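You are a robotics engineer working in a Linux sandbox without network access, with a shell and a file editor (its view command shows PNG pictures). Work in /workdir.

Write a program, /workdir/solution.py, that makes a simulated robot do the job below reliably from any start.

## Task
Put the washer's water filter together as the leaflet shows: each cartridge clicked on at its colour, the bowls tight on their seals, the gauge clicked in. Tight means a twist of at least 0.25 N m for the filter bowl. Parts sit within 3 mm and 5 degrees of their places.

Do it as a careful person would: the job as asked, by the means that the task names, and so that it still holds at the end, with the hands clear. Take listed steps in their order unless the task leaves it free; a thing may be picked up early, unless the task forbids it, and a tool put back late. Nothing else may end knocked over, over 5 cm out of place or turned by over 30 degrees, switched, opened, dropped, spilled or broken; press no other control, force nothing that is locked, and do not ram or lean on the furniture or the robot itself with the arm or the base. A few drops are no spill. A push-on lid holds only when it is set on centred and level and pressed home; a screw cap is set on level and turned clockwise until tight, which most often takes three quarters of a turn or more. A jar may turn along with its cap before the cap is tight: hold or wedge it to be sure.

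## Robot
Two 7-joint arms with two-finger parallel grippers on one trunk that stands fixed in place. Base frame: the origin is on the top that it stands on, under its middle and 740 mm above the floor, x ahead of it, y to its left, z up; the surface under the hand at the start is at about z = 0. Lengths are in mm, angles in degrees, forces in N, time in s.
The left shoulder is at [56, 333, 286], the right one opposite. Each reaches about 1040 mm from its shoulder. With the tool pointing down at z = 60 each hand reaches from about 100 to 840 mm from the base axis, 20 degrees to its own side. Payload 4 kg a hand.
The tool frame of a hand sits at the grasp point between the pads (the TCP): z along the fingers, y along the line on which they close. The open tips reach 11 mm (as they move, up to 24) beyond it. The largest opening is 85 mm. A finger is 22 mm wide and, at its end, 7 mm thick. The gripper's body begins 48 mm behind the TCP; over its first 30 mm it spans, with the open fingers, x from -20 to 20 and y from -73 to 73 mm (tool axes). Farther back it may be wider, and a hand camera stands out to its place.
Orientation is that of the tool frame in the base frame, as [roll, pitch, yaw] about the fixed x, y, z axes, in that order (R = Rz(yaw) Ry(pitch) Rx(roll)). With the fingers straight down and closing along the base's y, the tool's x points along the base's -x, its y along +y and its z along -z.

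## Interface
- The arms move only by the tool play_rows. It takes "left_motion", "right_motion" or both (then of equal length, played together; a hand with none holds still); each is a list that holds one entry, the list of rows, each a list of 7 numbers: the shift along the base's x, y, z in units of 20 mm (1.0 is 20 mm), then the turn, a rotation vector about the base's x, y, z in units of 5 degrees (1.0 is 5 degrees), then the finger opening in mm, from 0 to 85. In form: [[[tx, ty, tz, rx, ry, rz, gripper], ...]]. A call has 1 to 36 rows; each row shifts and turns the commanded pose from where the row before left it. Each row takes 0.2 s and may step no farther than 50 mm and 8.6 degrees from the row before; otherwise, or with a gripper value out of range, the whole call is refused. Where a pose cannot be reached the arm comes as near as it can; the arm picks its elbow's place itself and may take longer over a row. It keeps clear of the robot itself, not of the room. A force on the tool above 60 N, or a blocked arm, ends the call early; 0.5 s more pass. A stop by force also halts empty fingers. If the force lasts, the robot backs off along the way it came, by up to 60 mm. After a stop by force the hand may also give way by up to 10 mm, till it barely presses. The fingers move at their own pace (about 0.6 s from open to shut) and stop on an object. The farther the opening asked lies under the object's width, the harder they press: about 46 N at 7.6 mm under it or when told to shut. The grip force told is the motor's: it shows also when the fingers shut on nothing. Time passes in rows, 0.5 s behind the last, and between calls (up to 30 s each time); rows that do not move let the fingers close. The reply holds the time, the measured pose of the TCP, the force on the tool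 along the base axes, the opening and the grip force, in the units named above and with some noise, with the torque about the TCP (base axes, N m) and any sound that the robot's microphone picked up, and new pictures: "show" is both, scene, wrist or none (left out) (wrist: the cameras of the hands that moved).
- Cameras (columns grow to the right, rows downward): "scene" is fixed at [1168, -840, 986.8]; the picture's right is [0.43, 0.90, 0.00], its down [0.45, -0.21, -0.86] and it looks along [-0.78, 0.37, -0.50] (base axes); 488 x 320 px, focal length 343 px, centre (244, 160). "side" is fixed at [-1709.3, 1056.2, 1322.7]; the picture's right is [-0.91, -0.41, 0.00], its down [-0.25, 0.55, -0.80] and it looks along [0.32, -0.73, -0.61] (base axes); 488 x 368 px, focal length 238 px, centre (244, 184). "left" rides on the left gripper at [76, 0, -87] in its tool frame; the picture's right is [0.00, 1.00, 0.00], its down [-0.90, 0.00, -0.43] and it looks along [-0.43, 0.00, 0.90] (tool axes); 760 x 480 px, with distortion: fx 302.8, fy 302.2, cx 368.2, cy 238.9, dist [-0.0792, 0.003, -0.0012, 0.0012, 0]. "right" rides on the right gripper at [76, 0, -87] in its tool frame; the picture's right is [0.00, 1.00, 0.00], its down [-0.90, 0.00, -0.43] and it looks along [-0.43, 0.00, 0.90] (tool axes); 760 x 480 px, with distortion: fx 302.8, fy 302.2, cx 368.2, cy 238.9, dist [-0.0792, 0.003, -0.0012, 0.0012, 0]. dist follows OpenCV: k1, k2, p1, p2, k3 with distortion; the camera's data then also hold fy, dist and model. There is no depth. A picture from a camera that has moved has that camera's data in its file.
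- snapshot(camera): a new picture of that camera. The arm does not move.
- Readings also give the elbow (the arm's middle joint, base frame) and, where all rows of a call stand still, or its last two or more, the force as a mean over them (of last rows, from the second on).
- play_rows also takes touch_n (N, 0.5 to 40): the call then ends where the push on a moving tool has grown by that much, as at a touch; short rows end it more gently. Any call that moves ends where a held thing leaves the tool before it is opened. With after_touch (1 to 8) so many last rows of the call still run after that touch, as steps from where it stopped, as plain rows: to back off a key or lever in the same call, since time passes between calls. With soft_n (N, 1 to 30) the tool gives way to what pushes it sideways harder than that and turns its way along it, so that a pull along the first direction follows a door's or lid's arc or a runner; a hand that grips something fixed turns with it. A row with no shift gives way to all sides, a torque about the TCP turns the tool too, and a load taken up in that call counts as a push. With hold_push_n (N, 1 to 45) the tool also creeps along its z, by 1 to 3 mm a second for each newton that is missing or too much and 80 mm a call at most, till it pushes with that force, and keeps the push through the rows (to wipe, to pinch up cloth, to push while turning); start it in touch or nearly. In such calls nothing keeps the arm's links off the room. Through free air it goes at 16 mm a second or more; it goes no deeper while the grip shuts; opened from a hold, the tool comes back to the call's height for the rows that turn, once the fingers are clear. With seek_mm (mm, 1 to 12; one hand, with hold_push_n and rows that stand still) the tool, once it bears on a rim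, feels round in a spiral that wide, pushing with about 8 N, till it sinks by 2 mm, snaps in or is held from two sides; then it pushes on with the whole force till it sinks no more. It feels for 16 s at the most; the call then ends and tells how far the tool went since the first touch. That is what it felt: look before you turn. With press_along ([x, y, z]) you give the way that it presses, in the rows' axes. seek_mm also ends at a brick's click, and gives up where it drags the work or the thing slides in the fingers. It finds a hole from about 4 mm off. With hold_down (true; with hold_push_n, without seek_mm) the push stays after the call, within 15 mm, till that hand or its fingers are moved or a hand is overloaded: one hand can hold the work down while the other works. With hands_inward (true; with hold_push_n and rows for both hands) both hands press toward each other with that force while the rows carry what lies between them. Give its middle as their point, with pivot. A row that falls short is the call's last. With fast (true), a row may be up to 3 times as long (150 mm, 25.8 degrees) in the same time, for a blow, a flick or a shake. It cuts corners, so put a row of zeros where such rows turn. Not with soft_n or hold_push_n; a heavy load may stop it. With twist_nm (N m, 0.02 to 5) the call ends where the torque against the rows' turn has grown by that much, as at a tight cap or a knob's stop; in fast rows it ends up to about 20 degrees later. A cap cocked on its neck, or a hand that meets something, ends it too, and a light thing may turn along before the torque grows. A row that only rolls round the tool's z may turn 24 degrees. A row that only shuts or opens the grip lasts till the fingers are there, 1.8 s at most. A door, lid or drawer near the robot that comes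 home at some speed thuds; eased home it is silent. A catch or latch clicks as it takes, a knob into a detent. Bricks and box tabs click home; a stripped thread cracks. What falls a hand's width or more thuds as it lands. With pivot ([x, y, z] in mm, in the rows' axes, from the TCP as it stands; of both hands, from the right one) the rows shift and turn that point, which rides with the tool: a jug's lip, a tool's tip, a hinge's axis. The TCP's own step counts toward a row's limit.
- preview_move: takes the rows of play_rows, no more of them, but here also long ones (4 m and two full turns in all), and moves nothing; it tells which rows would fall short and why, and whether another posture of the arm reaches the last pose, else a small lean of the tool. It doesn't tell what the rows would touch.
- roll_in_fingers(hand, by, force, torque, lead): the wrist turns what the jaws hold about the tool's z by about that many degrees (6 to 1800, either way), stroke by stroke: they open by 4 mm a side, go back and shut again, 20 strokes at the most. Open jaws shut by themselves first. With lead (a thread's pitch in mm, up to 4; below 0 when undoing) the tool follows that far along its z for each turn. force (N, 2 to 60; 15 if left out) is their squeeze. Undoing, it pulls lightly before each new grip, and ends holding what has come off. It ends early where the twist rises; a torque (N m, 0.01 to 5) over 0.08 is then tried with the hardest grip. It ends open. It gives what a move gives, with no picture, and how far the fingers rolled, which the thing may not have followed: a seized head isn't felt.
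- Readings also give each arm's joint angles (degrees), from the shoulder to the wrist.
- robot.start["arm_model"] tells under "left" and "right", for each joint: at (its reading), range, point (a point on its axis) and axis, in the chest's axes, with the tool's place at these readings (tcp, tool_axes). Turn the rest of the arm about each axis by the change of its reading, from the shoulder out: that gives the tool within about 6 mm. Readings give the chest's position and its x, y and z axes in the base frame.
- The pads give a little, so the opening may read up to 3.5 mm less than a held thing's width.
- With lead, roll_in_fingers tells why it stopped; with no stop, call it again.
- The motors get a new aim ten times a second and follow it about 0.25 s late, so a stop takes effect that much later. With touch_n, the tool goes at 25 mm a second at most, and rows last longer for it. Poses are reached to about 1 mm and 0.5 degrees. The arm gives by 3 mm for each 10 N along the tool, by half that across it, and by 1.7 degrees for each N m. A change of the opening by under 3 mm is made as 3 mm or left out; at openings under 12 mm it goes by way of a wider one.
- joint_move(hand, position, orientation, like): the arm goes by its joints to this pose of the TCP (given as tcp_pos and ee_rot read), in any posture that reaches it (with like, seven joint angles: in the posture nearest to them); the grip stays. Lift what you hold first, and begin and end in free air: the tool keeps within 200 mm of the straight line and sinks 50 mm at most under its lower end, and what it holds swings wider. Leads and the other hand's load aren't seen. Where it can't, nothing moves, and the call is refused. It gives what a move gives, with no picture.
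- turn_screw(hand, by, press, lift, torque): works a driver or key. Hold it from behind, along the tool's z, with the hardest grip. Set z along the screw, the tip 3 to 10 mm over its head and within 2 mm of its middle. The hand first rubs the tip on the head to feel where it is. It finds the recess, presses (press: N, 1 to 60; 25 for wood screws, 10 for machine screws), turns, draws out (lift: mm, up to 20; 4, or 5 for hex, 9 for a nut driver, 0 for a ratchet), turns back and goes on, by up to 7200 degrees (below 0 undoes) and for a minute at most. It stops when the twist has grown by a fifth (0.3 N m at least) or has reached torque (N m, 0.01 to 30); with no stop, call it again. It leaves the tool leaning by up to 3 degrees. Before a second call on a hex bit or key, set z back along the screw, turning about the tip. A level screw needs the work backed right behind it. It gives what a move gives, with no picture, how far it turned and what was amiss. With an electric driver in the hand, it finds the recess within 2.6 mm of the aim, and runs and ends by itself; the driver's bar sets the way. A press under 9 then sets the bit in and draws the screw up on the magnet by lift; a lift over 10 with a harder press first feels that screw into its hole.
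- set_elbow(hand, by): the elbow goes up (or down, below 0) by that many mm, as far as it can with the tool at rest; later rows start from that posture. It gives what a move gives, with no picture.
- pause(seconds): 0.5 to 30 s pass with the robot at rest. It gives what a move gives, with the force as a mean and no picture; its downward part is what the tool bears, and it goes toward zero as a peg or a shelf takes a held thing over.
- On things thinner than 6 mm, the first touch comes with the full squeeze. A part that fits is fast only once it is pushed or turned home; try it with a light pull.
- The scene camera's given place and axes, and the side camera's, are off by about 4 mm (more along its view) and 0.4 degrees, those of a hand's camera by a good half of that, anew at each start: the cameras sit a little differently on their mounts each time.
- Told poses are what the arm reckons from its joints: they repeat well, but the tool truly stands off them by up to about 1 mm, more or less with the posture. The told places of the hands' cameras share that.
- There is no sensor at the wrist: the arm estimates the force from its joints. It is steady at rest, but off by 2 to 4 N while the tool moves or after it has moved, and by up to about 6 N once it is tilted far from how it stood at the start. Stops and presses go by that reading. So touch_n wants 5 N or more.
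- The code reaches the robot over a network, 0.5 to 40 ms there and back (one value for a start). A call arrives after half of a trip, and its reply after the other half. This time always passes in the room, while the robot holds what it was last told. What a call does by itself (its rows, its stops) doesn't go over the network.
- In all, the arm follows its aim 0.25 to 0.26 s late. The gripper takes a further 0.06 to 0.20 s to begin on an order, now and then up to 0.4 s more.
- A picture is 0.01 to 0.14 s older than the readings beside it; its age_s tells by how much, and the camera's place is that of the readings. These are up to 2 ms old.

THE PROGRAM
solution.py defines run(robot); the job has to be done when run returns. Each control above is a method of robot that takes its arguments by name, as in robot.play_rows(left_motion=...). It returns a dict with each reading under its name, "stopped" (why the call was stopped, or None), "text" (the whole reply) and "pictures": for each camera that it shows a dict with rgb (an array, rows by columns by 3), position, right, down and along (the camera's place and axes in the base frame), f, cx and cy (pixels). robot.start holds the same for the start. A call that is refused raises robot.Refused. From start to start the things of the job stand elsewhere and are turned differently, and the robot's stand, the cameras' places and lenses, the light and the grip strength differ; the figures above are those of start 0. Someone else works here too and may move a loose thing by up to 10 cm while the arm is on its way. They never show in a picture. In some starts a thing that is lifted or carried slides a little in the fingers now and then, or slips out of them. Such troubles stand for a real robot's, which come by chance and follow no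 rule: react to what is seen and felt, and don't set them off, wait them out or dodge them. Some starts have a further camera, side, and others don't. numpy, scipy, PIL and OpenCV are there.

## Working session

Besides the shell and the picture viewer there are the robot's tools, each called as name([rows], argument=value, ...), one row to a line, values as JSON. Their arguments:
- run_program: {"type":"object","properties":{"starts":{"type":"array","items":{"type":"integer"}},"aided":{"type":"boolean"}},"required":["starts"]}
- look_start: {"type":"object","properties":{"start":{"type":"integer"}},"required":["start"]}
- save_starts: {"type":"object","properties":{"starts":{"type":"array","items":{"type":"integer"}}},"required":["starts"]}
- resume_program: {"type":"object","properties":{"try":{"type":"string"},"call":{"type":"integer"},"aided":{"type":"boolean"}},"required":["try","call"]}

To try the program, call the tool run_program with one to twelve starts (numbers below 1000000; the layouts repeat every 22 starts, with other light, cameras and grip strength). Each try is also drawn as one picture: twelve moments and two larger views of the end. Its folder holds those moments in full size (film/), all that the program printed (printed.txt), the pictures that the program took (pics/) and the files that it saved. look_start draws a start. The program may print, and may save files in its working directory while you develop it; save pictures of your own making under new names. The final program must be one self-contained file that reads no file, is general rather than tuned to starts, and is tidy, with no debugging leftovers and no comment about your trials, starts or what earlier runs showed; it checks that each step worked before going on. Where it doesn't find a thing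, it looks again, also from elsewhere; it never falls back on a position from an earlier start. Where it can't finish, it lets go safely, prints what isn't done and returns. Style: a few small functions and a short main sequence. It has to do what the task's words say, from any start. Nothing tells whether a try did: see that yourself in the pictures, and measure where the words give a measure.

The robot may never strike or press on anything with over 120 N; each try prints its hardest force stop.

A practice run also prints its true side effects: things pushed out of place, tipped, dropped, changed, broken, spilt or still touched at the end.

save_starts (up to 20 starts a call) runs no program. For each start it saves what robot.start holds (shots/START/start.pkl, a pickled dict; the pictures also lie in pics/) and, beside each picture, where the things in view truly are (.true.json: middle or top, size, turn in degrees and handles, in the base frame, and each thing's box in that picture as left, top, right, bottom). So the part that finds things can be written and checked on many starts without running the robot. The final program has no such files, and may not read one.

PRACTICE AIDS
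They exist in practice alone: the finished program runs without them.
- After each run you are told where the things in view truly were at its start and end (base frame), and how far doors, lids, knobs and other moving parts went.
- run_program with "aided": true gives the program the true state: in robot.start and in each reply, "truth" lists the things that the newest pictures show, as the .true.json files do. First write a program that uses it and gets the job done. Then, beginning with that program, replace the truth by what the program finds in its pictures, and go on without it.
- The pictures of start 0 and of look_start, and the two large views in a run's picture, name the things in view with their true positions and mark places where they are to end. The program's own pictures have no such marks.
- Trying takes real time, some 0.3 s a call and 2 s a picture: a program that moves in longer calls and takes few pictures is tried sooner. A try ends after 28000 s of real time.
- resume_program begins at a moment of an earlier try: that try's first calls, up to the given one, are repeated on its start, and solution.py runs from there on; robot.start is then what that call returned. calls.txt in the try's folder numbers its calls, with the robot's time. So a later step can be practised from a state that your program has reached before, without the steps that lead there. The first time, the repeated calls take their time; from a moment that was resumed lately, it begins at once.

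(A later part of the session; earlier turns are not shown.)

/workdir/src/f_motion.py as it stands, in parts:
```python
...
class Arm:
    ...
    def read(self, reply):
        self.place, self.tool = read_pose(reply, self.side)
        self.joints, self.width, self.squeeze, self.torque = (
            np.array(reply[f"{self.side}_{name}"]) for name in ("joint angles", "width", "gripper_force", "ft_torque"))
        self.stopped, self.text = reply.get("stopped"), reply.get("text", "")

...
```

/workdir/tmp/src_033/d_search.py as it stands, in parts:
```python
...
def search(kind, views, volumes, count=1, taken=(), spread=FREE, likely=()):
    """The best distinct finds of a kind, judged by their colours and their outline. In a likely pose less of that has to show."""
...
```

```bash
cd /workdir && cat src/j_main.py; cat exp/dev.py; cat exp/drop.py
```

```text
# ---------------------------------------------------------------- handling the parts

def find_again(part, view, within):
    seen = fit(part, [view], (5, 5, 1e-3, 1e-3, 1e-3, 6 if part.lies else 1e-3))
    if seen.match < 0.35 or norm(seen.centre - part.centre) > within:
        raise Setback(f"the {part.kind} is not where it was")
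    return seen


def check_surroundings(scene, place, view):
    """Parts start to roll when another one on their board is touched."""
    for part in scene.loose if scene.stirred else ():
        if norm(part.centre - place) < 200 and len(trace(part, view, 2)[0]) > 24:
            find_again(part, view, 4)
    scene.stirred = False


def pick_up(scene, part, way):
    arm, seen = scene.go(way), part
    place, tool = (way.place - part.centre) @ part.axes, part.axes.T @ way.tool
    for height in (60, 50):
        view = arm.view()
        check_surroundings(scene, way.place, view)
        seen = find_again(seen, view, 10)
        arm.settle(seen.at(place) + height * arm.up, seen.axes @ tool, within=1)
    scene.stirred = True
    short = arm.lower(seen.at(place), touch=5 if part.kind == "ring" else 7)
    if short > (3.5 if part.kind == "ring" else 10):
        raise Setback(f"something is in the way to the {part.kind}")
    if arm.stopped:
        arm.move(arm.place + 0.8 * UP)
    arm.grip(0)
    width = 6 if part.kind == "ring" else 2 * SIZES[part.kind][int(way.opening == 85)]
    if abs(arm.width - width) > 3.8:
        raise Setback(f"the fingers missed the {part.kind}")
    arm.hold(seen)
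    if part.kind != "ring":
        arm.held = between_pads(arm.held)
    scene.loose.remove(part)
    arm.rise()
    measure_held(arm, arm.view())


def between_pads(held):
    """The pads centre a rigid part and square it up."""
    axis = held.axis * (Y if abs(held.axis[1]) > 0.7 else X + UP)
    return replace(held, centre=held.centre * (X + UP), axes=frame_about(unit(axis)))


def measure_held(arm, view):
    """A ring shifts as it is pinched. Other parts stay as they were taken unless the picture shows that they slid."""
    ring = arm.held.kind == "ring"
    spread = np.array((3, 2, 3, 6, 6, 6) if ring else (4, 0.6, 4, 0.5, 6, 0.5))
    still = 0 if ring else fit(arm.part, [view], spread / 12, arm.tool, reaches=(2, 1.5, 1.5)).match
    slid = fit(arm.part, [view], spread, arm.tool)
    if slid.match < 0.6:
        slid = refine(slid, [view], 2 * spread, 12, arm.tool)
    if slid.match > max(0.4, still + 0.15):
        arm.hold(slid)


def lined_up(scene, arm, step):
    """The tool's pose that holds the part upright just above its seat."""
    axis = arm.part.axis
    tool = from_rotvec(unit(np.cross(axis, UP)) * angle_between(axis, UP)) @ arm.tool
    place = entry_pose(scene, step).centre - tool @ arm.held.centre
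    if step.kind == "ring":
        inner_finger = finger_balls(14)[finger_balls(14)[:, 1] * arm.held.centre[1] > 0]
        place[2] += max(ENTRY["ring"] - lowest_point(place, tool, inner_finger), 0)
    return place, tool


def bring_to_entry(scene, arm, step):
    for height in (15, 0):
        view = arm.view()
        measure_held(arm, view)
        scene.measure_head([view], arm.part)
        place, tool = lined_up(scene, arm, step)
        arm.settle(np.r_[place[:2], max(arm.place[2], place[2] + height)], tool)
        if arm.lower(place + height * UP) > 8:
            raise Setback(f"something is in the way of the {step.kind}")


def feel_in(arm, step):
    """Press the held part onto its seat, feeling for that where the part bears on a rim; tells whether it went on."""
    for count, pressing in ((10, {"hold_push_n": 8}), (3, {"hold_push_n": PUSH[step.kind], "seek_mm": 5})):
        arm.stay(count, press_along=[0, 0, -1], **pressing)
        step.clicked = "snap" in arm.text
        if arm.part.foot[2] < WELL_ON[step.kind]:
            return True
    return arm.part.foot[2] < ENTRY[step.kind] - SINK[step.kind] / 2 + 1


def set_on(scene, arm, step):
    opening = 14 if step.kind == "ring" else arm.width + 10
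    scene.go(cheapest(mounts(scene, [arm], step, held_grasp(arm, opening)).values(), f"bring the {step.kind} to the head"))
    for _ in range(2):
        bring_to_entry(scene, arm, step)
        step.placed = step.kind == "ring" or feel_in(arm, step)
        if step.placed:
            arm.let_go(opening)
        arm.rise()
        if step.placed:
            return
    raise Setback(f"the {step.kind} did not go on")


def put_down(scene, arm, poses):
    """Put the held part down in the first of the poses that the arm can reach."""
    opening = min(arm.width + 10, 85)
    for pose in poses:
        for way in put_downs(scene, [arm], arm.held, pose, held_grasp(arm, opening)).values():
            scene.go(way)
            arm.settle(way.place + 40 * arm.up, way.tool, within=3)
            set_down(scene, arm, way.place - 4 * UP)
            return
    raise Setback(f"there is no room to put the {arm.held.kind} down")


def set_down(scene, arm, place):
    arm.lower(place)
    scene.loose.append(arm.part)
    arm.let_go(arm.width + 10)
    arm.rise()


def ways_down(scene, place, opening, step):
    """Ways to bring an upright hand down to a place at a step's seat, one for each turn of the wrist."""
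    places = np.tile(place, (len(SPINS), 1, 1))
    return find_ways(scene.arms, places, (SPINS @ DOWN)[:, None], [opening] * len(SPINS), scene.solids(step, give=4))


def ways_onto(scene, step, height, opening):
    return ways_down(scene, scene.head.at(step.spot) + height * UP, opening, step)


def centre_over(scene, way, step, height):
    """Bring the open or shut fingers to just above a height over a seat; gives that place."""
    arm = scene.go(way)
    scene.measure_head([arm.view()])
    place = scene.head.at(step.spot) + height * UP
    arm.settle(place + 40 * UP, way.tool, within=1)
    return place


def feel_top(scene, step, opening=0):
    """Lower the fingertips onto a part; gives the arm and the height that its tool has when the part is home."""
    height = SEAT_HEIGHT[step.kind] + SIZES[step.kind][1] + tip_reach(opening)
    way = cheapest(ways_onto(scene, step, height, opening).values(), f"touch the {step.kind}")
    way.arm.lower(centre_over(scene, way, step, height) - 6 * UP)
    step.placed = -4 < way.arm.place[2] - height < 14
    if not step.placed:
        raise Setback(f"the {step.kind} is not on its seat")
    return way.arm, height


def leave_if_home(arm, height, step):
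    if arm.place[2] > height + 2.5:
        raise Setback(f"the {step.kind} has not gone home")
    arm.rise()


def press_home(scene, step):
    """Push a cartridge or the gauge down till it clicks, or with more than any click takes."""
    arm, height = feel_top(scene, step)
    arm.stay(8, hold_push_n=45)
    if not step.clicked and "snap" not in arm.text:
        arm.move(arm.place - 4 * UP, step=0.5)
    leave_if_home(arm, height, step)


def free_roll(scene, step, way, sign):
    """How far the tool can roll from a way's pose, anticlockwise (1) or clockwise (-1) as seen from above."""
    arm, solids = way.arm, way.arm.foreign(scene.solids(step, give=4))
    joints = arm.chain.follow(way.hover, way.place, way.tool)[0]
    for angle in range(0, 135, 15):
        joints, miss = arm.chain.follow(joints, way.place, turn(UP, sign * (angle + 15)) @ way.tool)
        if miss > 1 or arm.chain.slack(joints) < 12 or arm.chain.clearance(joints, solids, hand_balls(way.opening)) < 4:
            return angle
    return 135


def screw_tight(scene, step):
    """Turn a bowl clockwise, stroke by stroke, with a grip that slips before the thread comes to harm."""
    height = SEAT_HEIGHT["bowl"] + SIZES["bowl"][1] + 5
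    ways = sorted(ways_onto(scene, step, height, 66).values(), key=lambda way: way.cost + abs(way.hover[6]) / 8)[:8]
    rolls = {way: (free_roll(scene, step, way, 1), free_roll(scene, step, way, -1)) for way in ways}
    for way in ways:
        way.cost -= sum(rolls[way]) / 4
    way = cheapest(ways, "turn the bowl")
    arm, back, stroke = way.arm, rolls[way][0], sum(rolls[way])
    place, squeeze = centre_over(scene, way, step, height), 3.5
    if arm.lower(place) > 5:
        raise Setback("something is in the way to the bowl")
    start = turn(UP, back) @ way.tool
    for _ in range(1700 // max(stroke, 60) + 3):
        arm.roll(back, 22)
        arm.settle(place, start)
        arm.grip(2 * SIZES["bowl"][0] - squeeze)
        if arm.width < arm.opening + 1.5:
            step.placed = False
            raise Setback("the bowl is not on its seat")
        arm.roll(-stroke, 12, hold_push_n=8, twist_nm=0.35)
        held_up, twist = arm.stopped or arm.place[2] > place[2] - stroke / 360, twist_at_rest(arm)
        if twist > TIGHT:
            break
        squeeze += 1.5 * bool(held_up)
        place[2] = max(min(arm.place[2], place[2]), height - 9)
        back = (rotvec(start @ arm.tool.T)[2] + 20) % 360 - 20
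    arm.rise()
    leave_if_home(*feel_top(scene, step), step)
    if twist <= TIGHT:
        raise Setback("the bowl did not come tight")


def twist_at_rest(arm):
    """Turn on by a little, let go, and give the twist that the bowl stood."""
    arm.roll(-6, 1.7)
    loaded = arm.torque[2]
    arm.stay()
    loaded = max(loaded, arm.torque[2])
    arm.grip(66)
    arm.stay()
    return loaded - arm.torque[2]


def look_at_ring(scene, step):
    """Look down on a neck; gives the directions in which a ring shows on its top, and those around its foot."""
    view = scene.go(cheapest(ways_onto(scene, step, SPIGOT_TOP + 30, 14).values(), "look at the ring")).view()
    scene.measure_head([view])
    top, foot = (view.look_up(view.tones, scene.head.at(step.spot) + tube(radius, [height], 36)) @ RED
                 for radius, height in ((20.5, NECK_TOP), (26, BLOCK_TOP + 3)))
    return [spokes(36)[redness > top.min() + 0.3] for redness in (top, foot)]


def nudge_ring(scene, step, low_side):
    """Push the low side of a ring that hangs on its neck towards the neck, so that the high side slips off."""
    place = scene.head.at(step.spot) + 45 * low_side + (BLOCK_TOP + 1.5 + tip_reach(0)) * UP
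    way = cheapest(ways_down(scene, place, 0, step).values(), "nudge the ring")
    arm = scene.go(way)
    arm.settle(place + 15 * UP, way.tool)
    if arm.lower(place, touch=5) < 3:
        arm.move(place - 14 * low_side, step=1, touch_n=5)
        arm.move(arm.place + 4 * low_side)
    arm.rise()


def seat_ring(scene, step):
    """Nudge a ring till it is clear of its neck's top, then press it flat with the fingers astride the neck."""
    for _ in range(4):
        on_top, around = look_at_ring(scene, step)
        if len(on_top) < 2:
            break
        nudge_ring(scene, step, -unit(on_top.mean(0)))
    step.placed = len(on_top) < 2 and len(around) > 10
    if not step.placed:
        raise Setback("the ring is not on its seat")
    arm, height = feel_top(scene, step, 50)
    if arm.place[2] > height + 1.5:
        arm.stay(5, hold_push_n=12)
    leave_if_home(arm, height, step)


# ---------------------------------------------------------------- the job

def fit_next_part(scene):
    step = next((step for step in scene.open_steps() if step.placed), None)
    if step is None:
        if scene.open_steps()[0].kind in CARTRIDGES:
            find_holes(scene)
        part, way, step = choose(scene)
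        pick_up(scene, part, way)
        if isinstance(step, Thing):
            return put_down(scene, way.arm, chain([step], resting_poses(scene, part)))
        set_on(scene, way.arm, step)
    {"ring": seat_ring, "bowl": screw_tight}.get(step.kind, press_home)(scene, step)
    step.done = True


def clear_hands(scene):
    """After a setback: let go of what is fixed, go up, and put down what is still held."""
    for arm in scene.arms:
        if not arm.held and arm.squeeze > 5 and arm.width > 2:
            arm.let_go(arm.width + 10)
        arm.rise()
        if arm.held:
            put_down(scene, arm, resting_poses(scene, arm.held))


def withdraw(scene):
    for arm in scene.arms:
        with suppress(Setback):
            clear_hands(scene)
        with suppress(Setback):
            if arm.held:
                set_down(scene, arm, arm.place - arm.part.lowest * UP)
            if not arm.parked:
                scene.park(arm)


def assemble(scene):
    clear_hands(scene)
    scene.survey()
    for _ in range(20):
        if not scene.open_steps():
            return
        fit_next_part(scene)
    raise Setback("the parts have only been moved about")


def run(robot):
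    scene, setbacks = Scene(robot), []
    while setbacks.count(scene.undone()) < 8:
        try:
            assemble(scene)
            break
        except Exception as setback:
            print("Setback:", setback)
            setbacks.append(scene.undone())
            if scene.last_way:
                scene.last_way.arm.misses.append(scene.last_way)
    withdraw(scene)
    print("Not done: " + ", ".join(scene.undone()) if scene.undone() else "The filter is assembled.")


import sys as _sys, time as _time
np.set_printoptions(precision=1, suppress=True, linewidth=220)
_NAME = {'ring': 'seal ring', 'bowl': 'filter bowl', 'gauge': 'pressure gauge', 'head': 'filter head', 'leaflet': 'filter leaflet'}
_S = {'t': 0, 'truth': [], 'n': 0}
class _Spy:
    def __init__(s, r): s.r, s.start, s.Refused = r, r.start, r.Refused
    def _log(s, tag, side, f, k):
        _S['n'] += 1
        try: r = f(**k)
        except s.r.Refused as e:
            print(f"  #{_S['n']} {tag} {side} REFUSED {e}"); raise
        if r.get('truth'): _S['truth'] = r['truth']
        if tag == 'snap': print(f"  #{_S['n']} snap {side}"); return r
        _S['t'] = r['time_s']
        extra = [l[:150] for l in r['text'].split('\n') if not l.startswith(('head pan', 'left_', 'right_', 'chest', 'time_s', 'truth', 'stopped')) and 'joints allow' not in l and l.strip()]
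        g = lambda n: r[side + '_' + n]
        print(f"  #{_S['n']} {tag} {side[0]} t{r['time_s']:.0f} p{g('tcp_pos')} F{g('contact_force')} Tz{g('ft_torque')[2]} w{g('width')}/{g('gripper_force')}",
              ('q%s dq%d' % (np.round(g('joint angles')).astype(int).tolist(), np.abs(np.subtract(g('joint angles'), k['like'])).max())) if 'like' in k else '',
              (r['stopped'] or '').split('hand):')[-1][:60], *extra)
        return r
    def play_rows(s, **k):
        side = 'left' if 'left_motion' in k else 'right'; rows = k[side + '_motion'][0]; d = np.sum(rows, 0)
        return s._log(f"rows{np.round(d[:3] * 20, 1).tolist()}r{norm(d[3:6] * 5):.0f}o{rows[0][6]:.0f}" + ''.join(f" {a[:4]}{b}" for a, b in k.items() if 'motion' not in a and a != 'press_along'), side, s.r.play_rows, k)
    def joint_move(s, **k): return s._log('jm', k['hand'], s.r.joint_move, k)
    def snapshot(s, **k): return s._log('snap', k['camera'], s.r.snapshot, k)
def _err(t):
    c = t.at(np.array({'leaflet': [99.5, 0, 133], 'head': [0, -29.5, 30]}.get(t.kind, [0, 0, 0.])))
    ts = [u for u in _S['truth'] if u['name'] == _NAME.get(t.kind, t.kind + ' cartridge')]
    s = f"{t.kind} m{t.match:.2f} at{c} tilt{angle_between(t.axis, UP):.1f}"
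    if ts:
        u = min(ts, key=lambda u: norm(c - u['centre'])); s += f" err{c - u['centre']} truetilt{u.get('tilt')}"
    return s
def _wrap(name, after=None):
    f = globals()[name]
    def g(*a, **k):
        if after is None: print(f"== {name} t{_S['t']:.0f}", *[x.kind for x in a if isinstance(x, (Thing, Step))], *[f"{x.arm.side} cost{x.cost:.0f} open{x.opening} tilt{angle_between(x.tool[:, 2], -UP):.0f} place{x.place}" for x in a if isinstance(x, Way)])
        r = f(*a, **k)
        if after: after(r, *a)
        return r
    globals()[name] = g
for _n in ('pick_up', 'set_on', 'put_down', 'press_home', 'screw_tight', 'feel_top', 'nudge_ring', 'look_at_ends', 'clear_hands', 'withdraw'): _wrap(_n)
def _fit(r, *a):
    who = _sys._getframe(2).f_code.co_name
    if who in ('find_again', 'measure_head'): print('   >', who, _err(r), 'moved', r.centre - a[0].centre)
_wrap('fit', _fit)
import pickle as _pk
_REC = []
def _pack(v): return dict(lens={k: x for k, x in v.lens.items() if k != 'rgb'}, png=cv2.imencode('.png', np.asarray(v.lens['rgb']))[1], mount=v.mount.copy(), clear=cv2.imencode('.png', np.uint8(v.clear))[1], side=id(v.mount))
def _save(**k):
    _REC.append(dict(k, n=_S['n'], truth=_S['truth'])); _pk.dump(_REC[-1], open('rec_%04d_%s.pkl' % (_S['n'], k['what']), 'wb'))
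_mh = measure_held
def measure_held(arm, view):
    _save(what='held', view=_pack(view), place=arm.place, tool=arm.tool, held=vars(arm.held).copy(), width=arm.width)
    return _mh(arm, view)
_wrap('measure_held', lambda r, arm, v: print('   > held', _err(arm.part), 'in tool', arm.held.centre, np.round(arm.held.axis, 2).tolist()))
_wrap('twist_at_rest', lambda r, *a: print('   > twist %.2f' % r, [(u['centre'], u['yaw']) for u in _S['truth'] if u['name'] in ('filter bowl', 'filter head') and norm(np.subtract(u['centre'], a[0].place)) < 140]))
_wrap('look_at_ring', lambda r, sc, st: print('   > RING', len(r[0]), len(r[1]), [(u['centre'], u['tilt']) for u in _S['truth'] if u['name'] == 'seal ring' and norm(u['centre'] - st.seat(sc.head).centre) < 50]))
_wrap('hole_vote', lambda r, *a: print('   > vote', a[1].kind, '%.2f' % r))
_read = Scene.read_table
def _read_table(self, views):
    t0 = _time.time()
    if self.phases: _save(what='survey', views=[_pack(v) for v in views], head=vars(self.head).copy(), phases=[[vars(s).copy() for s in p] for p in self.phases])
    try: _read(self, views)
    finally: print('== survey %.0fs' % (_time.time() - t0), np.array(self.table_sides), self.rails, *['\n   > ' + _err(t) for t in [self.head] * bool(self.head) + self.loose], '\n   > leaflet', [b.centre for b in self.leaflet])
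Scene.read_table = _read_table
_run = run
def run(robot):
    try: _run(_Spy(robot))
    finally: print('END t', _S['t'])
def _tb(f):
    def g(*a):
        try: return f(*a)
        except Setback: raise
        except Exception:
            import traceback; print('BUG', traceback.format_exc()); raise
    return g
fit_next_part, clear_hands, Scene.survey = _tb(fit_next_part), _tb(clear_hands), _tb(Scene.survey)
_pair = cheapest_pair
_PAIRS = []
def cheapest_pair(*a):
    r = _pair(*a); _PAIRS.append(round(float(r[0]), 0)); return r
_choose = choose
def choose(scene):
    _PAIRS.clear(); t0 = _time.time()
    try: return _choose(scene)
    finally: print('== choose %.0fs' % (_time.time() - t0), _PAIRS)


# practice only: let go of held parts on purpose
_D = {'rng': None, 'n': {}, 'plan': None}
def _drop(scene, arm, spread):
    rng = _D['rng']; kind = arm.held.kind
    shift = np.r_[rng.normal(size=2) * spread, 0]; tilt = from_rotvec(np.r_[rng.normal(size=2) * 6, 0])
    with suppress(Setback): arm.move(arm.place + shift, tilt @ arm.tool, touch_n=10)
    where = arm.part.centre
    arm.let_go(arm.width + (30 if kind != 'ring' else 14)); arm.stay(5)
    print('DROP', kind, _D['plan'], 'from', (where - scene.head.centre) @ scene.head.axes)
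    raise Setback(f"the {kind} slipped out of the fingers")
_set_on, _bring = set_on, bring_to_entry
def set_on(scene, arm, step):
    if _D['rng'] is None: _D['rng'] = np.random.default_rng(int(abs(scene.head.centre[0]) * 1000) % 100000)
    key = len(scene.undone()); n = _D['n'].get(key, 0); _D['plan'] = None
    if n < DROPS.get(step.kind, DROPS['cartridge']):
        _D['n'][key] = n + 1; _D['plan'] = _D['rng'].choice(['hover', 'wide', 'low', 'wide', 'lift', 'mid'])
    if _D['plan'] == 'lift': _drop(scene, arm, 12)
    if _D['plan'] == 'mid':
        swing, goal = arm.swing_to, step.seat(scene.head).centre; limit = _D['rng'].uniform(90, 200)
        def swing_to(joints):
            for share in (3, 2, 1):
                swing(arm.joints + (joints - arm.joints) / share)
                if arm.held and norm((arm.part.centre - goal)[:2]) < limit:
                    del arm.swing_to; _drop(scene, arm, 5)
        arm.swing_to = swing_to
    return _set_on(scene, arm, step)
def bring_to_entry(scene, arm, step):
    if _D['plan'] == 'hover': _drop(scene, arm, 4)
    if _D['plan'] == 'wide': _drop(scene, arm, 30)
    if _D['plan'] == 'low':
        place, tool = lined_up(scene, arm, step); arm.lower(place + (70 if step.kind == 'bowl' else 22) * UP, tool); _drop(scene, arm, 8)
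    return _bring(scene, arm, step)
DROPS = {'ring': 2, 'cartridge': 1, 'bowl': 1, 'gauge': 1}
```

```bash
cd /workdir && grep -n "Setback\|DROP" runs/034_start76/printed.txt | head -50
```

```text
80:DROP ring low from [-88.   -0.4  78.1]
81:Setback: the ring slipped out of the fingers
193:Setback: the ring slipped out of the fingers
272:DROP ring lift from [ 36.7 154.3 112.6]
273:Setback: the ring slipped out of the fingers
354:Setback: the ring slipped out of the fingers
430:Setback: the ring slipped out of the fingers
495:Setback: the ring slipped out of the fingers
562:Setback: the fingers missed the ring
694:DROP ring hover from [ 80.5   2.7 180.1]
695:Setback: the ring slipped out of the fingers
788:DROP carbon lift from [101.7 358.4 158.2]
789:Setback: the carbon slipped out of the fingers
897:Setback: the sediment is not where it was
977:DROP resin wide from [ 24.7 -41.5 189.2]
978:Setback: the resin slipped out of the fingers
1148:DROP sediment hover from [-80.7   4.2 189.3]
1149:Setback: the sediment slipped out of the fingers
1281:DROP bowl mid from [ -30.7 -123.6  193.8]
1282:Setback: the bowl slipped out of the fingers
1474:Setback: the bowl did not come tight
1620:Setback: the bowl did not come tight
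1798:Setback: the bowl did not come tight
1971:Setback: the bowl did not come tight
2121:Setback: the bowl did not come tight
2267:Setback: the bowl did not come tight
2411:Setback: the bowl did not come tight
```

```bash
cd /workdir && sed -n '165,194p;325,354p;402,430p;468,495p;535,590p' runs/034_start76/printed.txt | grep -v " jm \|snap " | cut -c1-260
```

```text
== pick_up t358 ring right cost6 open16 tilt0 place[260.2 243.7  40.3]
  #131 rows[0.0, 0.0, 0.0]r0o16 r t373 p[388.0, -471.7, 226.6] F[-0.7, -0.5, 2.0] Tz-0.13 w15.6/0.1  
   > find_again ring m1.00 at[253.7 267.6  18.3] tilt0.0 err[ 0.7 -0.4 -0.7] truetilt0 moved [ 0.1 -0.8  0. ]
  #137 rows[0.5, -0.7, -50.2]r0o16 touc12 r t384 p[261.2, 243.0, 100.2] F[0.0, -0.8, 2.2] Tz-0.09 w15.6/0.1  
   > find_again ring m1.00 at[253.7 267.7  18.3] tilt0.0 err[ 0.7 -0.3 -0.7] truetilt0 moved [0.  0.1 0. ]
  #139 rows[-0.9, 0.0, -9.9]r0o16 touc12 r t385 p[259.6, 242.7, 90.1] F[0.0, -0.1, 1.1] Tz-0.18 w15.6/0.1  
  #140 rows[0.7, 0.3, -49.8]r0o16 touc5 r t388 p[261.0, 242.8, 41.3] F[0.9, -0.2, 2.7] Tz-0.13 w15.6/0.1   the force on the tool changed by as much as was asked; the 
  #141 rows[0.0, 0.0, 0.8]r0o16 r t388 p[260.7, 242.8, 42.4] F[1.0, -0.1, 1.2] Tz-0.09 w15.6/0.0  
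  #142 rows[0.0, 0.0, 0.0]r0o0 r t390 p[260.8, 242.9, 42.7] F[1.1, -0.1, 1.7] Tz-0.08 w6.0/44.4  
  #143 rows[0.0, 0.0, 107.8]r0o0 r t391 p[260.9, 242.9, 149.6] F[0.0, 0.2, -0.1] Tz-0.13 w6.0/44.2  
   > held ring m0.99 at[255.1 266.  127.5] tilt0.5 err[ 1.1 -1.   1.5] truetilt0 in tool [  0.5 -23.7  22.2] [0.0, 0.0, -1.0]
== set_on t391 ring
  #147 rows[0.1, 0.5, -99.8]r0o0 touc7 r t402 p[246.8, -8.1, 99.6] F[-0.1, 0.6, 2.2] Tz-0.12 w0.0/37.5   the held thing left the tool; the commanded pose is now the
Setback: the ring slipped out of the fingers
== clear_hands t402
== survey 56s [-632.  564.] [0.2 1.  0. ] 
   > head m0.90 at[222.3 -47.5  30. ] tilt0.0 err[ 0.3  0.5 -0. ] truetilt0 
   > ring m0.98 at[270.1 338.5  18.2] tilt0.0 err[ 0.1  0.5 -0.8] truetilt0 
   > ring m0.98 at[397.4  57.3   1.4] tilt0.0 err[ 0.4  0.3 -0.6] truetilt0 
   > sediment m0.90 at[435.5 230.9  16.6] tilt90.0 err[ 0.5 -0.1  0.6] truetilt90 
   > carbon m0.98 at[357.1 313.7  46.5] tilt0.0 err[ 0.1  0.7 -0.5] truetilt0 
   > resin m0.96 at[395.  135.9  16.1] tilt90.0 err[ 1.  -0.1  0.1] truetilt90 
   > bowl m0.89 at[ 321.2 -354.1   34.4] tilt90.0 err[ 0.2 -1.1 -0.6] truetilt90 
   > bowl m0.73 at[ 436.7 -277.3   26.7] tilt90.0 err[-0.3 -1.3 -0.3] truetilt90 
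   > bowl m0.89 at[ 231.6 -383.1   54.1] tilt0.0 err[ 0.6 -0.1  1.1] truetilt0 
   > gauge m0.83 at[ 181.8 -246.8   23.6] tilt0.0 err[-0.2  0.2 -1.4] truetilt0 
   > leaflet [array([542.6,  57.8, 119.9]), array([592.2,  59.2,  70. ])]
== choose 0s [23.0, 20.0]
== pick_up t703 ring right cost4 open16 tilt0 place[404.   32.7  23.4]
  #260 rows[0.0, 0.0, 0.0]r0o16 r t734 p[400.3, -537.1, 279.3] F[0.4, 0.5, 1.2] Tz-0.08 w16.5/0.0  
   > find_again ring m1.00 at[397.7  57.9   1.4] tilt0.0 err[ 0.7  0.9 -0.6] truetilt0 moved [0.3 0.6 0. ]
  #264 rows[0.6, 0.8, -49.4]r0o16 touc12 r t744 p[404.6, 33.5, 83.1] F[-0.3, 0.3, 3.3] Tz-0.11 w16.5/0.1  
   > find_again ring m1.00 at[398.   58.    1.4] tilt0.0 err[ 1.   1.  -0.6] truetilt0 moved [0.3 0.1 0. ]
  #266 rows[0.0, -0.1, -9.7]r0o16 touc12 r t745 p[404.3, 33.3, 73.7] F[0.9, 1.7, 3.5] Tz-0.02 w16.5/0.1  
  #267 rows[0.3, 0.1, -50.3]r0o16 touc5 r t748 p[404.5, 33.9, 24.5] F[-0.4, -0.4, 3.1] Tz0.05 w16.5/0.6   the force on the tool changed by as much as was asked; the 
  #268 rows[0.0, 0.0, 0.8]r0o16 r t749 p[404.3, 33.9, 25.6] F[0.0, -0.1, 2.0] Tz-0.03 w16.5/0.0  
  #269 rows[0.0, 0.0, 0.0]r0o0 r t750 p[404.4, 34.1, 26.0] F[0.2, 0.0, 3.0] Tz-0.08 w5.7/43.7  
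  #270 rows[0.0, 0.0, 106.8]r0o0 r t751 p[404.2, 33.1, 69.2] F[0.4, 0.1, 1.2] Tz-0.27 w0.0/33.1   the held thing left the tool; the commanded pose is now the
Setback: the ring slipped out of the fingers
== survey 58s [-632.  564.] [0.2 1.  0. ] 
   > head m0.87 at[222.3 -47.4  30. ] tilt0.0 err[ 0.3  0.6 -0. ] truetilt0 
   > ring m1.00 at[270.3 338.4  18.6] tilt0.0 err[ 0.3  0.4 -0.4] truetilt0 
   > ring m0.97 at[398.9  58.7   1.4] tilt0.0 err[ 0.9 -0.3 -0.6] truetilt0 
   > sediment m0.88 at[435.4 231.3  16.7] tilt90.0 err[0.4 0.3 0.7] truetilt90 
   > carbon m0.99 at[357.3 313.7  46.8] tilt0.0 err[ 0.3  0.7 -0.2] truetilt0 
   > resin m0.98 at[394.9 135.9  16.1] tilt90.0 err[ 0.9 -0.1  0.1] truetilt90 
   > bowl m0.90 at[ 321.1 -354.1   34.3] tilt90.0 err[ 0.1 -1.1 -0.7] truetilt90 
   > bowl m0.76 at[ 436.8 -277.3   26.4] tilt90.0 err[-0.2 -1.3 -0.6] truetilt90 
   > bowl m0.88 at[ 231.5 -383.    53.4] tilt0.0 err[ 0.5 -0.   0.4] truetilt0 
   > gauge m0.83 at[ 181.7 -246.8   23.5] tilt0.0 err[-0.3  0.2 -1.5] truetilt0 
   > leaflet [array([542.5,  57.6, 119.9]), array([592.1,  59. ,  70. ])]
== choose 0s [25.0, 22.0]
== pick_up t867 ring left cost5 open16 tilt0 place[373.4  58.7  23.4]
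  #318 rows[0.0, 0.0, 0.0]r0o16 l t900 p[386.5, 552.7, 229.3] F[-2.3, -2.7, -0.1] Tz-0.16 w15.9/0.1  
   > find_again ring m1.00 at[398.6  58.    1.4] tilt0.0 err[ 0.6 -1.  -0.6] truetilt0 moved [-0.3 -0.7  0. ]
  #322 rows[0.1, -0.2, -50.0]r0o16 touc12 l t909 p[373.5, 58.6, 83.2] F[-2.2, 0.1, 0.8] Tz0.02 w15.9/0.2  
   > find_again ring m1.00 at[398.4  58.5   1.4] tilt0.0 err[ 0.4 -0.5 -0.6] truetilt0 moved [-0.1  0.6  0. ]
  #324 rows[-0.6, -0.1, -9.8]r0o16 touc12 l t910 p[372.1, 58.2, 73.7] F[-3.4, -0.5, -1.2] Tz-0.03 w15.9/0.1  
  #325 rows[0.8, 0.3, -50.3]r0o16 touc5 l t913 p[373.6, 58.7, 24.2] F[-3.2, -0.9, 1.0] Tz-0.12 w15.9/0.1   the force on the tool changed by as much as was asked; the 
  #326 rows[0.0, 0.0, 0.8]r0o16 l t913 p[374.1, 58.2, 25.1] F[-4.0, -0.9, 0.1] Tz-0.14 w15.9/0.1  
  #327 rows[0.0, 0.0, 0.0]r0o0 l t914 p[373.7, 58.6, 25.4] F[-3.8, -0.8, 0.6] Tz-0.17 w5.7/43.7  
  #328 rows[0.0, 0.0, 108.0]r0o0 l t916 p[374.2, 58.3, 133.6] F[-2.5, -0.9, -1.4] Tz-0.12 w0.0/36.5   the held thing left the tool; the commanded pose is now the heard: thud
Setback: the ring slipped out of the fingers
== survey 47s [-632.  564.] [0.2 1.  0. ] 
   > head m0.89 at[222.6 -47.4  30. ] tilt0.0 err[0.6 0.6 0. ] truetilt0 
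   > ring m0.99 at[270.3 338.4  19. ] tilt0.0 err[ 0.3  0.4 -0. ] truetilt0 
   > ring m0.84 at[ 483.6 -208.3    1.9] tilt0.0 err[ 0.6 -0.3 -0.1] truetilt180 
   > sediment m0.86 at[435.4 231.7  18.1] tilt93.9 err[0.4 0.7 2.1] truetilt90 
   > carbon m1.00 at[357.3 313.7  46.9] tilt0.0 err[ 0.3  0.7 -0.1] truetilt0 
   > resin m0.97 at[395.1 136.   16.1] tilt90.0 err[ 1.1 -0.   0.1] truetilt90 
   > bowl m0.88 at[ 321.3 -353.8   34.4] tilt90.0 err[ 0.3 -0.8 -0.6] truetilt90 
   > bowl m0.77 at[ 433.4 -275.9   26.2] tilt90.0 err[ 0.4 -0.9 -0.8] truetilt90 
   > bowl m0.88 at[ 231.9 -382.5   54.1] tilt0.0 err[0.9 0.5 1.1] truetilt0 
   > gauge m0.82 at[ 182.  -246.4   23.9] tilt0.0 err[ 0.   0.6 -1.1] truetilt0 
   > leaflet [array([542.6,  57.4, 119.9]), array([592.2,  58.9,  70. ])]
== choose 0s [22.0, 21.0]
== pick_up t991 ring right cost5 open16 tilt0 place[ 458.9 -201.7   23.9]
  #366 rows[0.0, 0.0, 0.0]r0o16 r t1022 p[417.2, -462.6, 279.6] F[-0.7, 1.9, 1.1] Tz-0.21 w15.9/0.0  
   > find_again ring m0.96 at[ 483.7 -207.8    1.9] tilt0.0 err[ 0.7  0.2 -0.1] truetilt180 moved [ 0.1  0.5 -0. ]
  #369 rows[-0.1, 0.3, -49.4]r0o16 touc12 r t1034 p[458.3, -201.5, 84.2] F[-0.5, 0.8, 2.0] Tz-0.13 w15.9/0.0  
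   > find_again ring m0.86 at[ 483.7 -207.5    1.9] tilt0.0 err[ 0.7  0.5 -0.1] truetilt180 moved [-0.   0.3  0. ]
  #371 rows[0.7, 0.6, -10.3]r0o16 touc12 r t1035 p[459.3, -200.3, 73.8] F[0.6, 0.2, 1.8] Tz-0.18 w15.9/0.0  
  #372 rows[-0.3, -0.6, -49.9]r0o16 touc5 r t1038 p[459.4, -201.9, 24.7] F[-0.5, -1.4, 3.4] Tz-0.19 w15.9/0.1   the force on the tool changed by as much as was asked; the 
  #373 rows[0.0, 0.0, 0.8]r0o16 r t1038 p[459.4, -201.8, 25.6] F[-0.6, -1.5, 2.1] Tz-0.22 w15.9/0.0  
  #374 rows[0.0, 0.0, 0.0]r0o0 r t1039 p[459.5, -201.8, 26.0] F[-0.7, -1.2, 3.4] Tz-0.22 w5.7/43.3  
  #375 rows[0.0, 0.0, 107.3]r0o0 r t1040 p[460.3, -201.6, 80.9] F[0.4, 0.2, 1.5] Tz-0.17 w0.0/36.4   the held thing left the tool; the commanded pose is now the
Setback: the ring slipped out of the fingers
== survey 48s [-632.  564.] [0.2 1.  0. ] 
   > head m0.89 at[222.3 -47.2  30. ] tilt0.0 err[0.3 0.8 0. ] truetilt0 
   > ring m0.96 at[270.1 339.   18.2] tilt0.0 err[ 0.1  1.  -0.8] truetilt0 
   > ring m0.89 at[ 483.3 -217.3    1.4] tilt0.0 err[ 0.3 -0.3 -0.6] truetilt180 
   > sediment m0.85 at[435.5 231.6  16.9] tilt90.0 err[0.5 0.6 0.9] truetilt90 
   > carbon m0.94 at[357.  314.3  46.2] tilt0.0 err[ 0.   1.3 -0.8] truetilt0 
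   > resin m0.98 at[395.  136.3  15.1] tilt90.0 err[ 1.   0.3 -0.9] truetilt90 
   > bowl m0.86 at[ 320.9 -354.1   34.4] tilt90.0 err[-0.1 -1.1 -0.6] truetilt90 
   > bowl m0.76 at[ 426.8 -273.3   25.8] tilt90.0 err[ 0.8 -1.3 -1.2] truetilt89 
   > bowl m0.88 at[ 231.3 -382.9   54. ] tilt0.0 err[0.3 0.1 1. ] truetilt0 
   > gauge m0.79 at[ 180.8 -246.4   23.6] tilt0.0 err[-1.2  0.6 -1.4] truetilt0 
   > leaflet [array([542.5,  55.4, 119.9]), array([592.1,  56.8,  70. ])]
== choose 0s [24.0, 23.0]
== pick_up t1133 ring right cost6 open16 tilt0 place[ 489.9 -241.9   23.5]
  #416 rows[0.0, 0.0, 0.0]r0o16 r t1164 p[416.1, -476.1, 279.5] F[-0.1, 1.1, 0.7] Tz-0.24 w15.9/0.0  
   > find_again ring m0.88 at[ 483.7 -216.5    1.4] tilt0.0 err[ 0.7  0.5 -0.6] truetilt180 moved [0.4 0.8 0. ]
  #419 rows[0.2, 0.6, -49.3]r0o16 touc12 r t1175 p[489.6, -241.1, 83.8] F[0.7, 1.0, 2.8] Tz-0.09 w15.6/0.1  
   > find_again ring m0.82 at[ 483.9 -216.2    1.4] tilt0.0 err[ 0.9  0.8 -0.6] truetilt180 moved [0.1 0.3 0. ]
  #421 rows[0.9, 0.3, -10.3]r0o16 touc12 r t1177 p[491.1, -240.5, 74.3] F[0.0, 0.6, 2.8] Tz-0.14 w15.6/0.1  
  #422 rows[-0.6, -0.3, -0.8]r0o16 r t1178 p[490.6, -241.5, 73.3] F[0.3, 0.8, 2.4] Tz-0.21 w15.9/0.0  
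  #423 rows[-0.1, 0.7, -49.8]r0o16 touc5 r t1180 p[490.4, -241.3, 24.4] F[0.9, -0.5, 6.6] Tz-0.09 w15.6/0.0  
  #424 rows[0.0, 0.0, 0.0]r0o0 r t1182 p[490.4, -240.2, 24.2] F[-0.1, 0.5, 3.8] Tz0.01 w0.0/37.3  
Setback: the fingers missed the ring
== clear_hands t1182
  #425 rows[0.0, 0.0, 108.6]r0o0 r t1183 p[490.9, -240.5, 131.7] F[1.5, -0.4, 1.7] Tz-0.23 w0.0/36.7  
  #451 rows[0.0, 0.0, 0.0]r0o85 r t1240 p[394.0, -552.5, 293.9] F[1.4, 0.5, 1.6] Tz0.12 w84.9/0.1  
```

```bash
cd /workdir && cat > tmp/ringpicks2.py <<'EOF'
import re, glob, sys
for f in sorted(glob.glob('runs/0[23]*/printed.txt')):
    L = open(f).read().split('\n')
    for i, l in enumerate(L):
        if l.startswith('== pick_up') and ' ring ' in l:
            blk = []
            for m in L[i+1:i+80]:
                if m.startswith('== ') and not m.startswith('== set_on') and not m.startswith('== put_down'): break
                blk.append(m)
                if m.startswith(('Setback', 'DROP')): break
            fa = [m for m in blk if 'find_again ring' in m]
            g = [m for m in blk if 'rows[0.0, 0.0, 0.0]r0o0 ' in m]
            if not fa or not g: continue
            z = float(re.search(r'at\[(.*?)\]', fa[-1]).group(1).split()[2])
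            if z > 12: continue
            tilt = re.search(r'tilt(\d+)', l).group(1)
            p = float(re.search(r' p\[(.*?)\]', g[0]).group(1).split(',')[2])
            w = re.search(r' w(\S+)', g[0]).group(1)
            F = re.search(r' F\[(.*?)\]', g[0]).group(1)
            held = [re.search(r'in tool \[(.*?)\]', m).group(1).split()[2] for m in blk if '> held' in m]
            touched = any('touc5' in m and 'changed' in m for m in blk)
            print(f[5:-12], i, 'z', z, 'rt', re.search(r'tilt([\d.]+)', fa[-1]).group(1), 'lean', tilt, 'tcp', p, 'T' if touched else '-', w, 'F', F, held[:1], blk[-1][:40] if blk[-1].startswith(('Setback', 'DROP')) else 'ok')
EOF
python3 tmp/ringpicks2.py | head -70
```

```text
027_start14 166 z 5.2 rt 6.8 lean 7 tcp 28.3 T 0.0/38.1 F -1.1, 1.3, 2.1 [] Setback: the fingers missed the ring
027_start14 241 z 1.1 rt 0.0 lean 0 tcp 24.5 - 6.0/46.7 F 0.0, -0.9, 0.3 ['21.6'] ok
029_start46 412 z 2.1 rt 0.0 lean 0 tcp 24.5 - 6.1/39.2 F 1.5, 0.0, 1.2 ['21.8'] ok
029_start51 367 z 8.0 rt 0.0 lean 0 tcp 30.4 - 6.1/42.2 F 1.1, -0.7, -0.7 [] Setback: the ring slipped out of the fin
029_start51 437 z 1.7 rt 0.0 lean 0 tcp 23.9 - 5.6/42.9 F 1.6, -0.8, 0.1 ['21.1'] ok
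034_start70 364 z 2.1 rt 0.0 lean 0 tcp 25.6 T 5.6/40.2 F 0.6, 0.3, 0.4 [] Setback: the ring slipped out of the fin
034_start70 444 z 2.4 rt 0.0 lean 0 tcp 24.3 - 6.0/41.9 F -1.1, 0.4, -0.4 ['20.4'] ok
034_start70 909 z 2.4 rt 0.0 lean 0 tcp 24.5 - 6.0/41.5 F 0.7, 1.8, -1.6 ['22.'] DROP ring wide from [118.7 -31.  177.8]
034_start70 995 z 1.5 rt 0.0 lean 0 tcp 24.4 - 6.0/40.9 F 1.8, -1.4, -2.6 ['21.7'] DROP ring mid from [176.2 -55.4 135.7]
034_start70 1069 z 1.5 rt 0.0 lean 0 tcp 24.7 - 6.0/41.0 F 0.9, 0.2, 0.3 ['22.'] ok
034_start72 269 z 7.8 rt 0.0 lean 0 tcp 31.0 - 5.6/47.0 F -1.3, -0.1, 0.0 ['22.1'] DROP ring wide from [-35.  -20.9 176.5]
034_start72 943 z 1.8 rt 0.0 lean 0 tcp 24.1 - 5.6/47.1 F 1.1, 3.5, 2.5 ['21.6'] DROP ring hover from [ 81.8  -0.2 179.3]
034_start76 251 z 5.7 rt 8.9 lean 9 tcp 26.3 - 6.0/43.6 F 2.1, 0.4, 2.0 ['19.2'] DROP ring lift from [ 36.7 154.3 112.6]
034_start76 339 z 1.4 rt 0.0 lean 0 tcp 26.0 T 5.7/43.7 F 0.2, 0.0, 3.0 [] Setback: the ring slipped out of the fin
034_start76 414 z 1.4 rt 0.0 lean 0 tcp 25.4 T 5.7/43.7 F -3.8, -0.8, 0.6 [] Setback: the ring slipped out of the fin
034_start76 481 z 1.9 rt 0.0 lean 0 tcp 26.0 T 5.7/43.3 F -0.7, -1.2, 3.4 [] Setback: the ring slipped out of the fin
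034_start76 549 z 1.4 rt 0.0 lean 0 tcp 24.2 - 0.0/37.3 F -0.1, 0.5, 3.8 [] Setback: the fingers missed the ring
034_start76 669 z 1.8 rt 0.0 lean 0 tcp 24.4 - 6.0/44.6 F 0.1, 0.5, 5.7 ['21.3'] DROP ring hover from [ 80.5   2.7 180.1]
```

```bash
cd /workdir && sed -e 's/if z > 12: continue/if z < 12: continue/' -e "s/runs\/0\[23\]\*/runs\/0[123]*/" tmp/ringpicks2.py > tmp/ringpicks3.py && python3 tmp/ringpicks3.py > tmp/o.txt; wc -l tmp/o.txt; python3 - <<'EOF'
import re
rows=[]
for l in open('/workdir/tmp/o.txt'):
    t=l.split()
    z=float(t[3]); rt=float(t[5]); lean=int(t[7]); tcp=float(t[9]); T=t[10]
    if rt>0 or abs(z-19)>2: continue
    res='ok' if l.strip().endswith('ok') or 'DROP' in l else l.split('Setback:')[1].strip()[:22]
    rows.append((lean,tcp,T,t[11],res,t[0]))
for r in sorted(rows): 
    if r[4]!='ok' or r[2]=='T': print(r)
import collections
print(collections.Counter((r[0], round(r[1]), r[2], r[4]) for r in rows if r[4]=='ok' and r[2]=='-'))
EOF
```

```text
65 tmp/o.txt
(0, 40.6, '-', '6.1/42.0', 'the ring slipped out o', '029_start51')
(0, 40.9, '-', '5.9/47.5', 'the ring slipped out o', '034_start72')
(0, 41.3, '-', '5.5/38.1', 'the ring slipped out o', '027_start15')
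(0, 41.6, '-', '5.5/46.1', 'the ring slipped out o', '027_start14')
(0, 42.3, 'T', '5.6/40.8', 'ok', '029_start55')
(0, 42.4, 'T', '5.6/40.6', 'ok', '029_start55')
(0, 42.4, 'T', '5.9/47.1', 'ok', '034_start72')
(0, 42.5, 'T', '6.0/41.1', 'the ring slipped out o', '028_start69')
(0, 42.5, 'T', '6.1/39.0', 'the ring slipped out o', '029_start46')
(0, 42.6, 'T', '5.9/46.9', 'the ring slipped out o', '034_start72')
(0, 42.6, 'T', '6.1/40.9', 'ok', '027_start12')
(0, 42.6, 'T', '6.1/41.2', 'the ring slipped out o', '027_start12')
(0, 42.7, 'T', '6.0/44.4', 'the ring slipped out o', '034_start76')
(0, 42.8, 'T', '5.6/46.7', 'the ring slipped out o', '034_start72')
(0, 42.8, 'T', '6.0/40.9', 'the ring slipped out o', '034_start70')
(0, 44.0, '-', '0.0/36.5', 'the fingers missed the', '028_start48')
Counter({(0, 41, '-', 'ok'): 25, (0, 42, '-', 'ok'): 10, (0, 40, '-', 'ok'): 2, (15, 39, '-', 'ok'): 1, (0, 39, '-', 'ok'): 1})
```

```bash
cd /workdir; ls runs/034_start76/pics | wc -l; ls runs/034_start76/pics | sed -n '1,40p' | tr '\n' ' '; sed -n '1,82p' runs/034_start76/printed.txt | grep -v " jm " | cut -c1-200 | sed -n '25,70p'
```

```text
650
000_left.json 000_left.png 000_right.json 000_right.png 000_scene.json 000_scene.png 000_side.json 000_side.png 009_left.json 009_left.png 014_left.json 014_left.png 019_left.json 019_left.png 022_left.json 022_left.png 024_left.json 024_left.png 027_left.json 027_left.png 032_right.json 032_right.png 039_right.json 039_right.png 042_right.json 042_right.png 045_right.json 045_right.png 047_right.json 047_right.png 049_right.json 049_right.png 063_right.json 063_right.png 065_right.json 065_right.png 071_right.json 071_right.png 087_left.json 087_left.png    > gauge m0.80 at[ 181.6 -246.8   23.7] tilt0.0 err[-0.4  0.2 -1.3] truetilt0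 
   > leaflet [array([542.4,  57.5, 119.9]), array([592.1,  59. ,  70. ])]
== choose 0s [21.0, 24.0, 21.0]
== pick_up t106 ring right cost4 open16 tilt0 place[259.1 185.4  40.7]
  #44 rows[0.0, 0.0, 0.0]r0o16 r t151 p[390.1, -480.0, 280.2] F[0.6, 0.0, 1.2] Tz-0.21 w16.5/0.0  
  #47 snap right
   > find_again ring m0.98 at[237.4 197.6  18.7] tilt0.0 err[ 0.4 -0.4 -0.3] truetilt0 moved [ 0.4 -0.6 -0. ]
  #48 rows[0.6, -0.4, -49.7]r0o16 touc12 r t158 p[260.1, 184.8, 101.4] F[2.2, 0.9, 0.9] Tz-0.08 w16.5/0.1  
  #49 snap right
   > find_again ring m1.00 at[237.2 196.9  18.7] tilt0.0 err[ 0.2 -1.1 -0.3] truetilt0 moved [-0.2 -0.7  0. ]
  #50 rows[-0.8, -0.7, -10.7]r0o16 touc12 r t159 p[258.6, 184.4, 90.2] F[0.6, 0.2, 1.6] Tz-0.16 w16.5/0.2  
  #51 rows[0.7, -0.3, -49.5]r0o16 touc5 r t162 p[259.8, 184.0, 41.4] F[-0.4, -0.7, 2.1] Tz0.04 w16.5/0.1  
  #52 rows[0.0, 0.0, 0.0]r0o0 r t163 p[259.8, 183.9, 41.3] F[-0.2, -0.4, 1.3] Tz0.02 w5.7/44.6  
  #53 rows[0.0, 0.0, 109.1]r0o0 r t164 p[260.2, 184.0, 151.1] F[1.3, -0.4, 0.1] Tz-0.16 w5.7/44.1  
  #54 snap right
   > held ring m0.97 at[240.2 195.5 128.7] tilt1.0 err[ 1.2 -0.5 -0.3] truetilt0 in tool [ -0.2 -23.1  22.4] [0.02, 0.01, -1.0]
== set_on t164 ring
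  #56 rows[-0.3, 1.3, -100.0]r0o0 touc7 r t175 p[146.8, 14.7, 98.5] F[2.0, -1.1, 1.9] Tz-0.09 w5.7/44.0  
  #57 rows[-3.0, 0.1, 0.0]r3o0 touc10 r t175 p[144.4, 15.2, 99.4] F[1.4, -1.1, -0.5] Tz0.0 w5.7/43.8  
  #58 rows[0.0, 0.0, 0.0]r0o20 r t177 p[144.3, 15.3, 99.4] F[1.1, -1.5, -0.6] Tz0.02 w20.1/0.1  
  #59 rows[0.0, 0.0, 0.0]r0o20 r t178 p[144.3, 15.3, 99.4] F[1.1, -1.6, -0.5] Tz0.01 w20.1/0.1  
DROP ring low from [-88.   -0.4  78.1]
Setback: the ring slipped out of the fingers
== clear_hands t178
```

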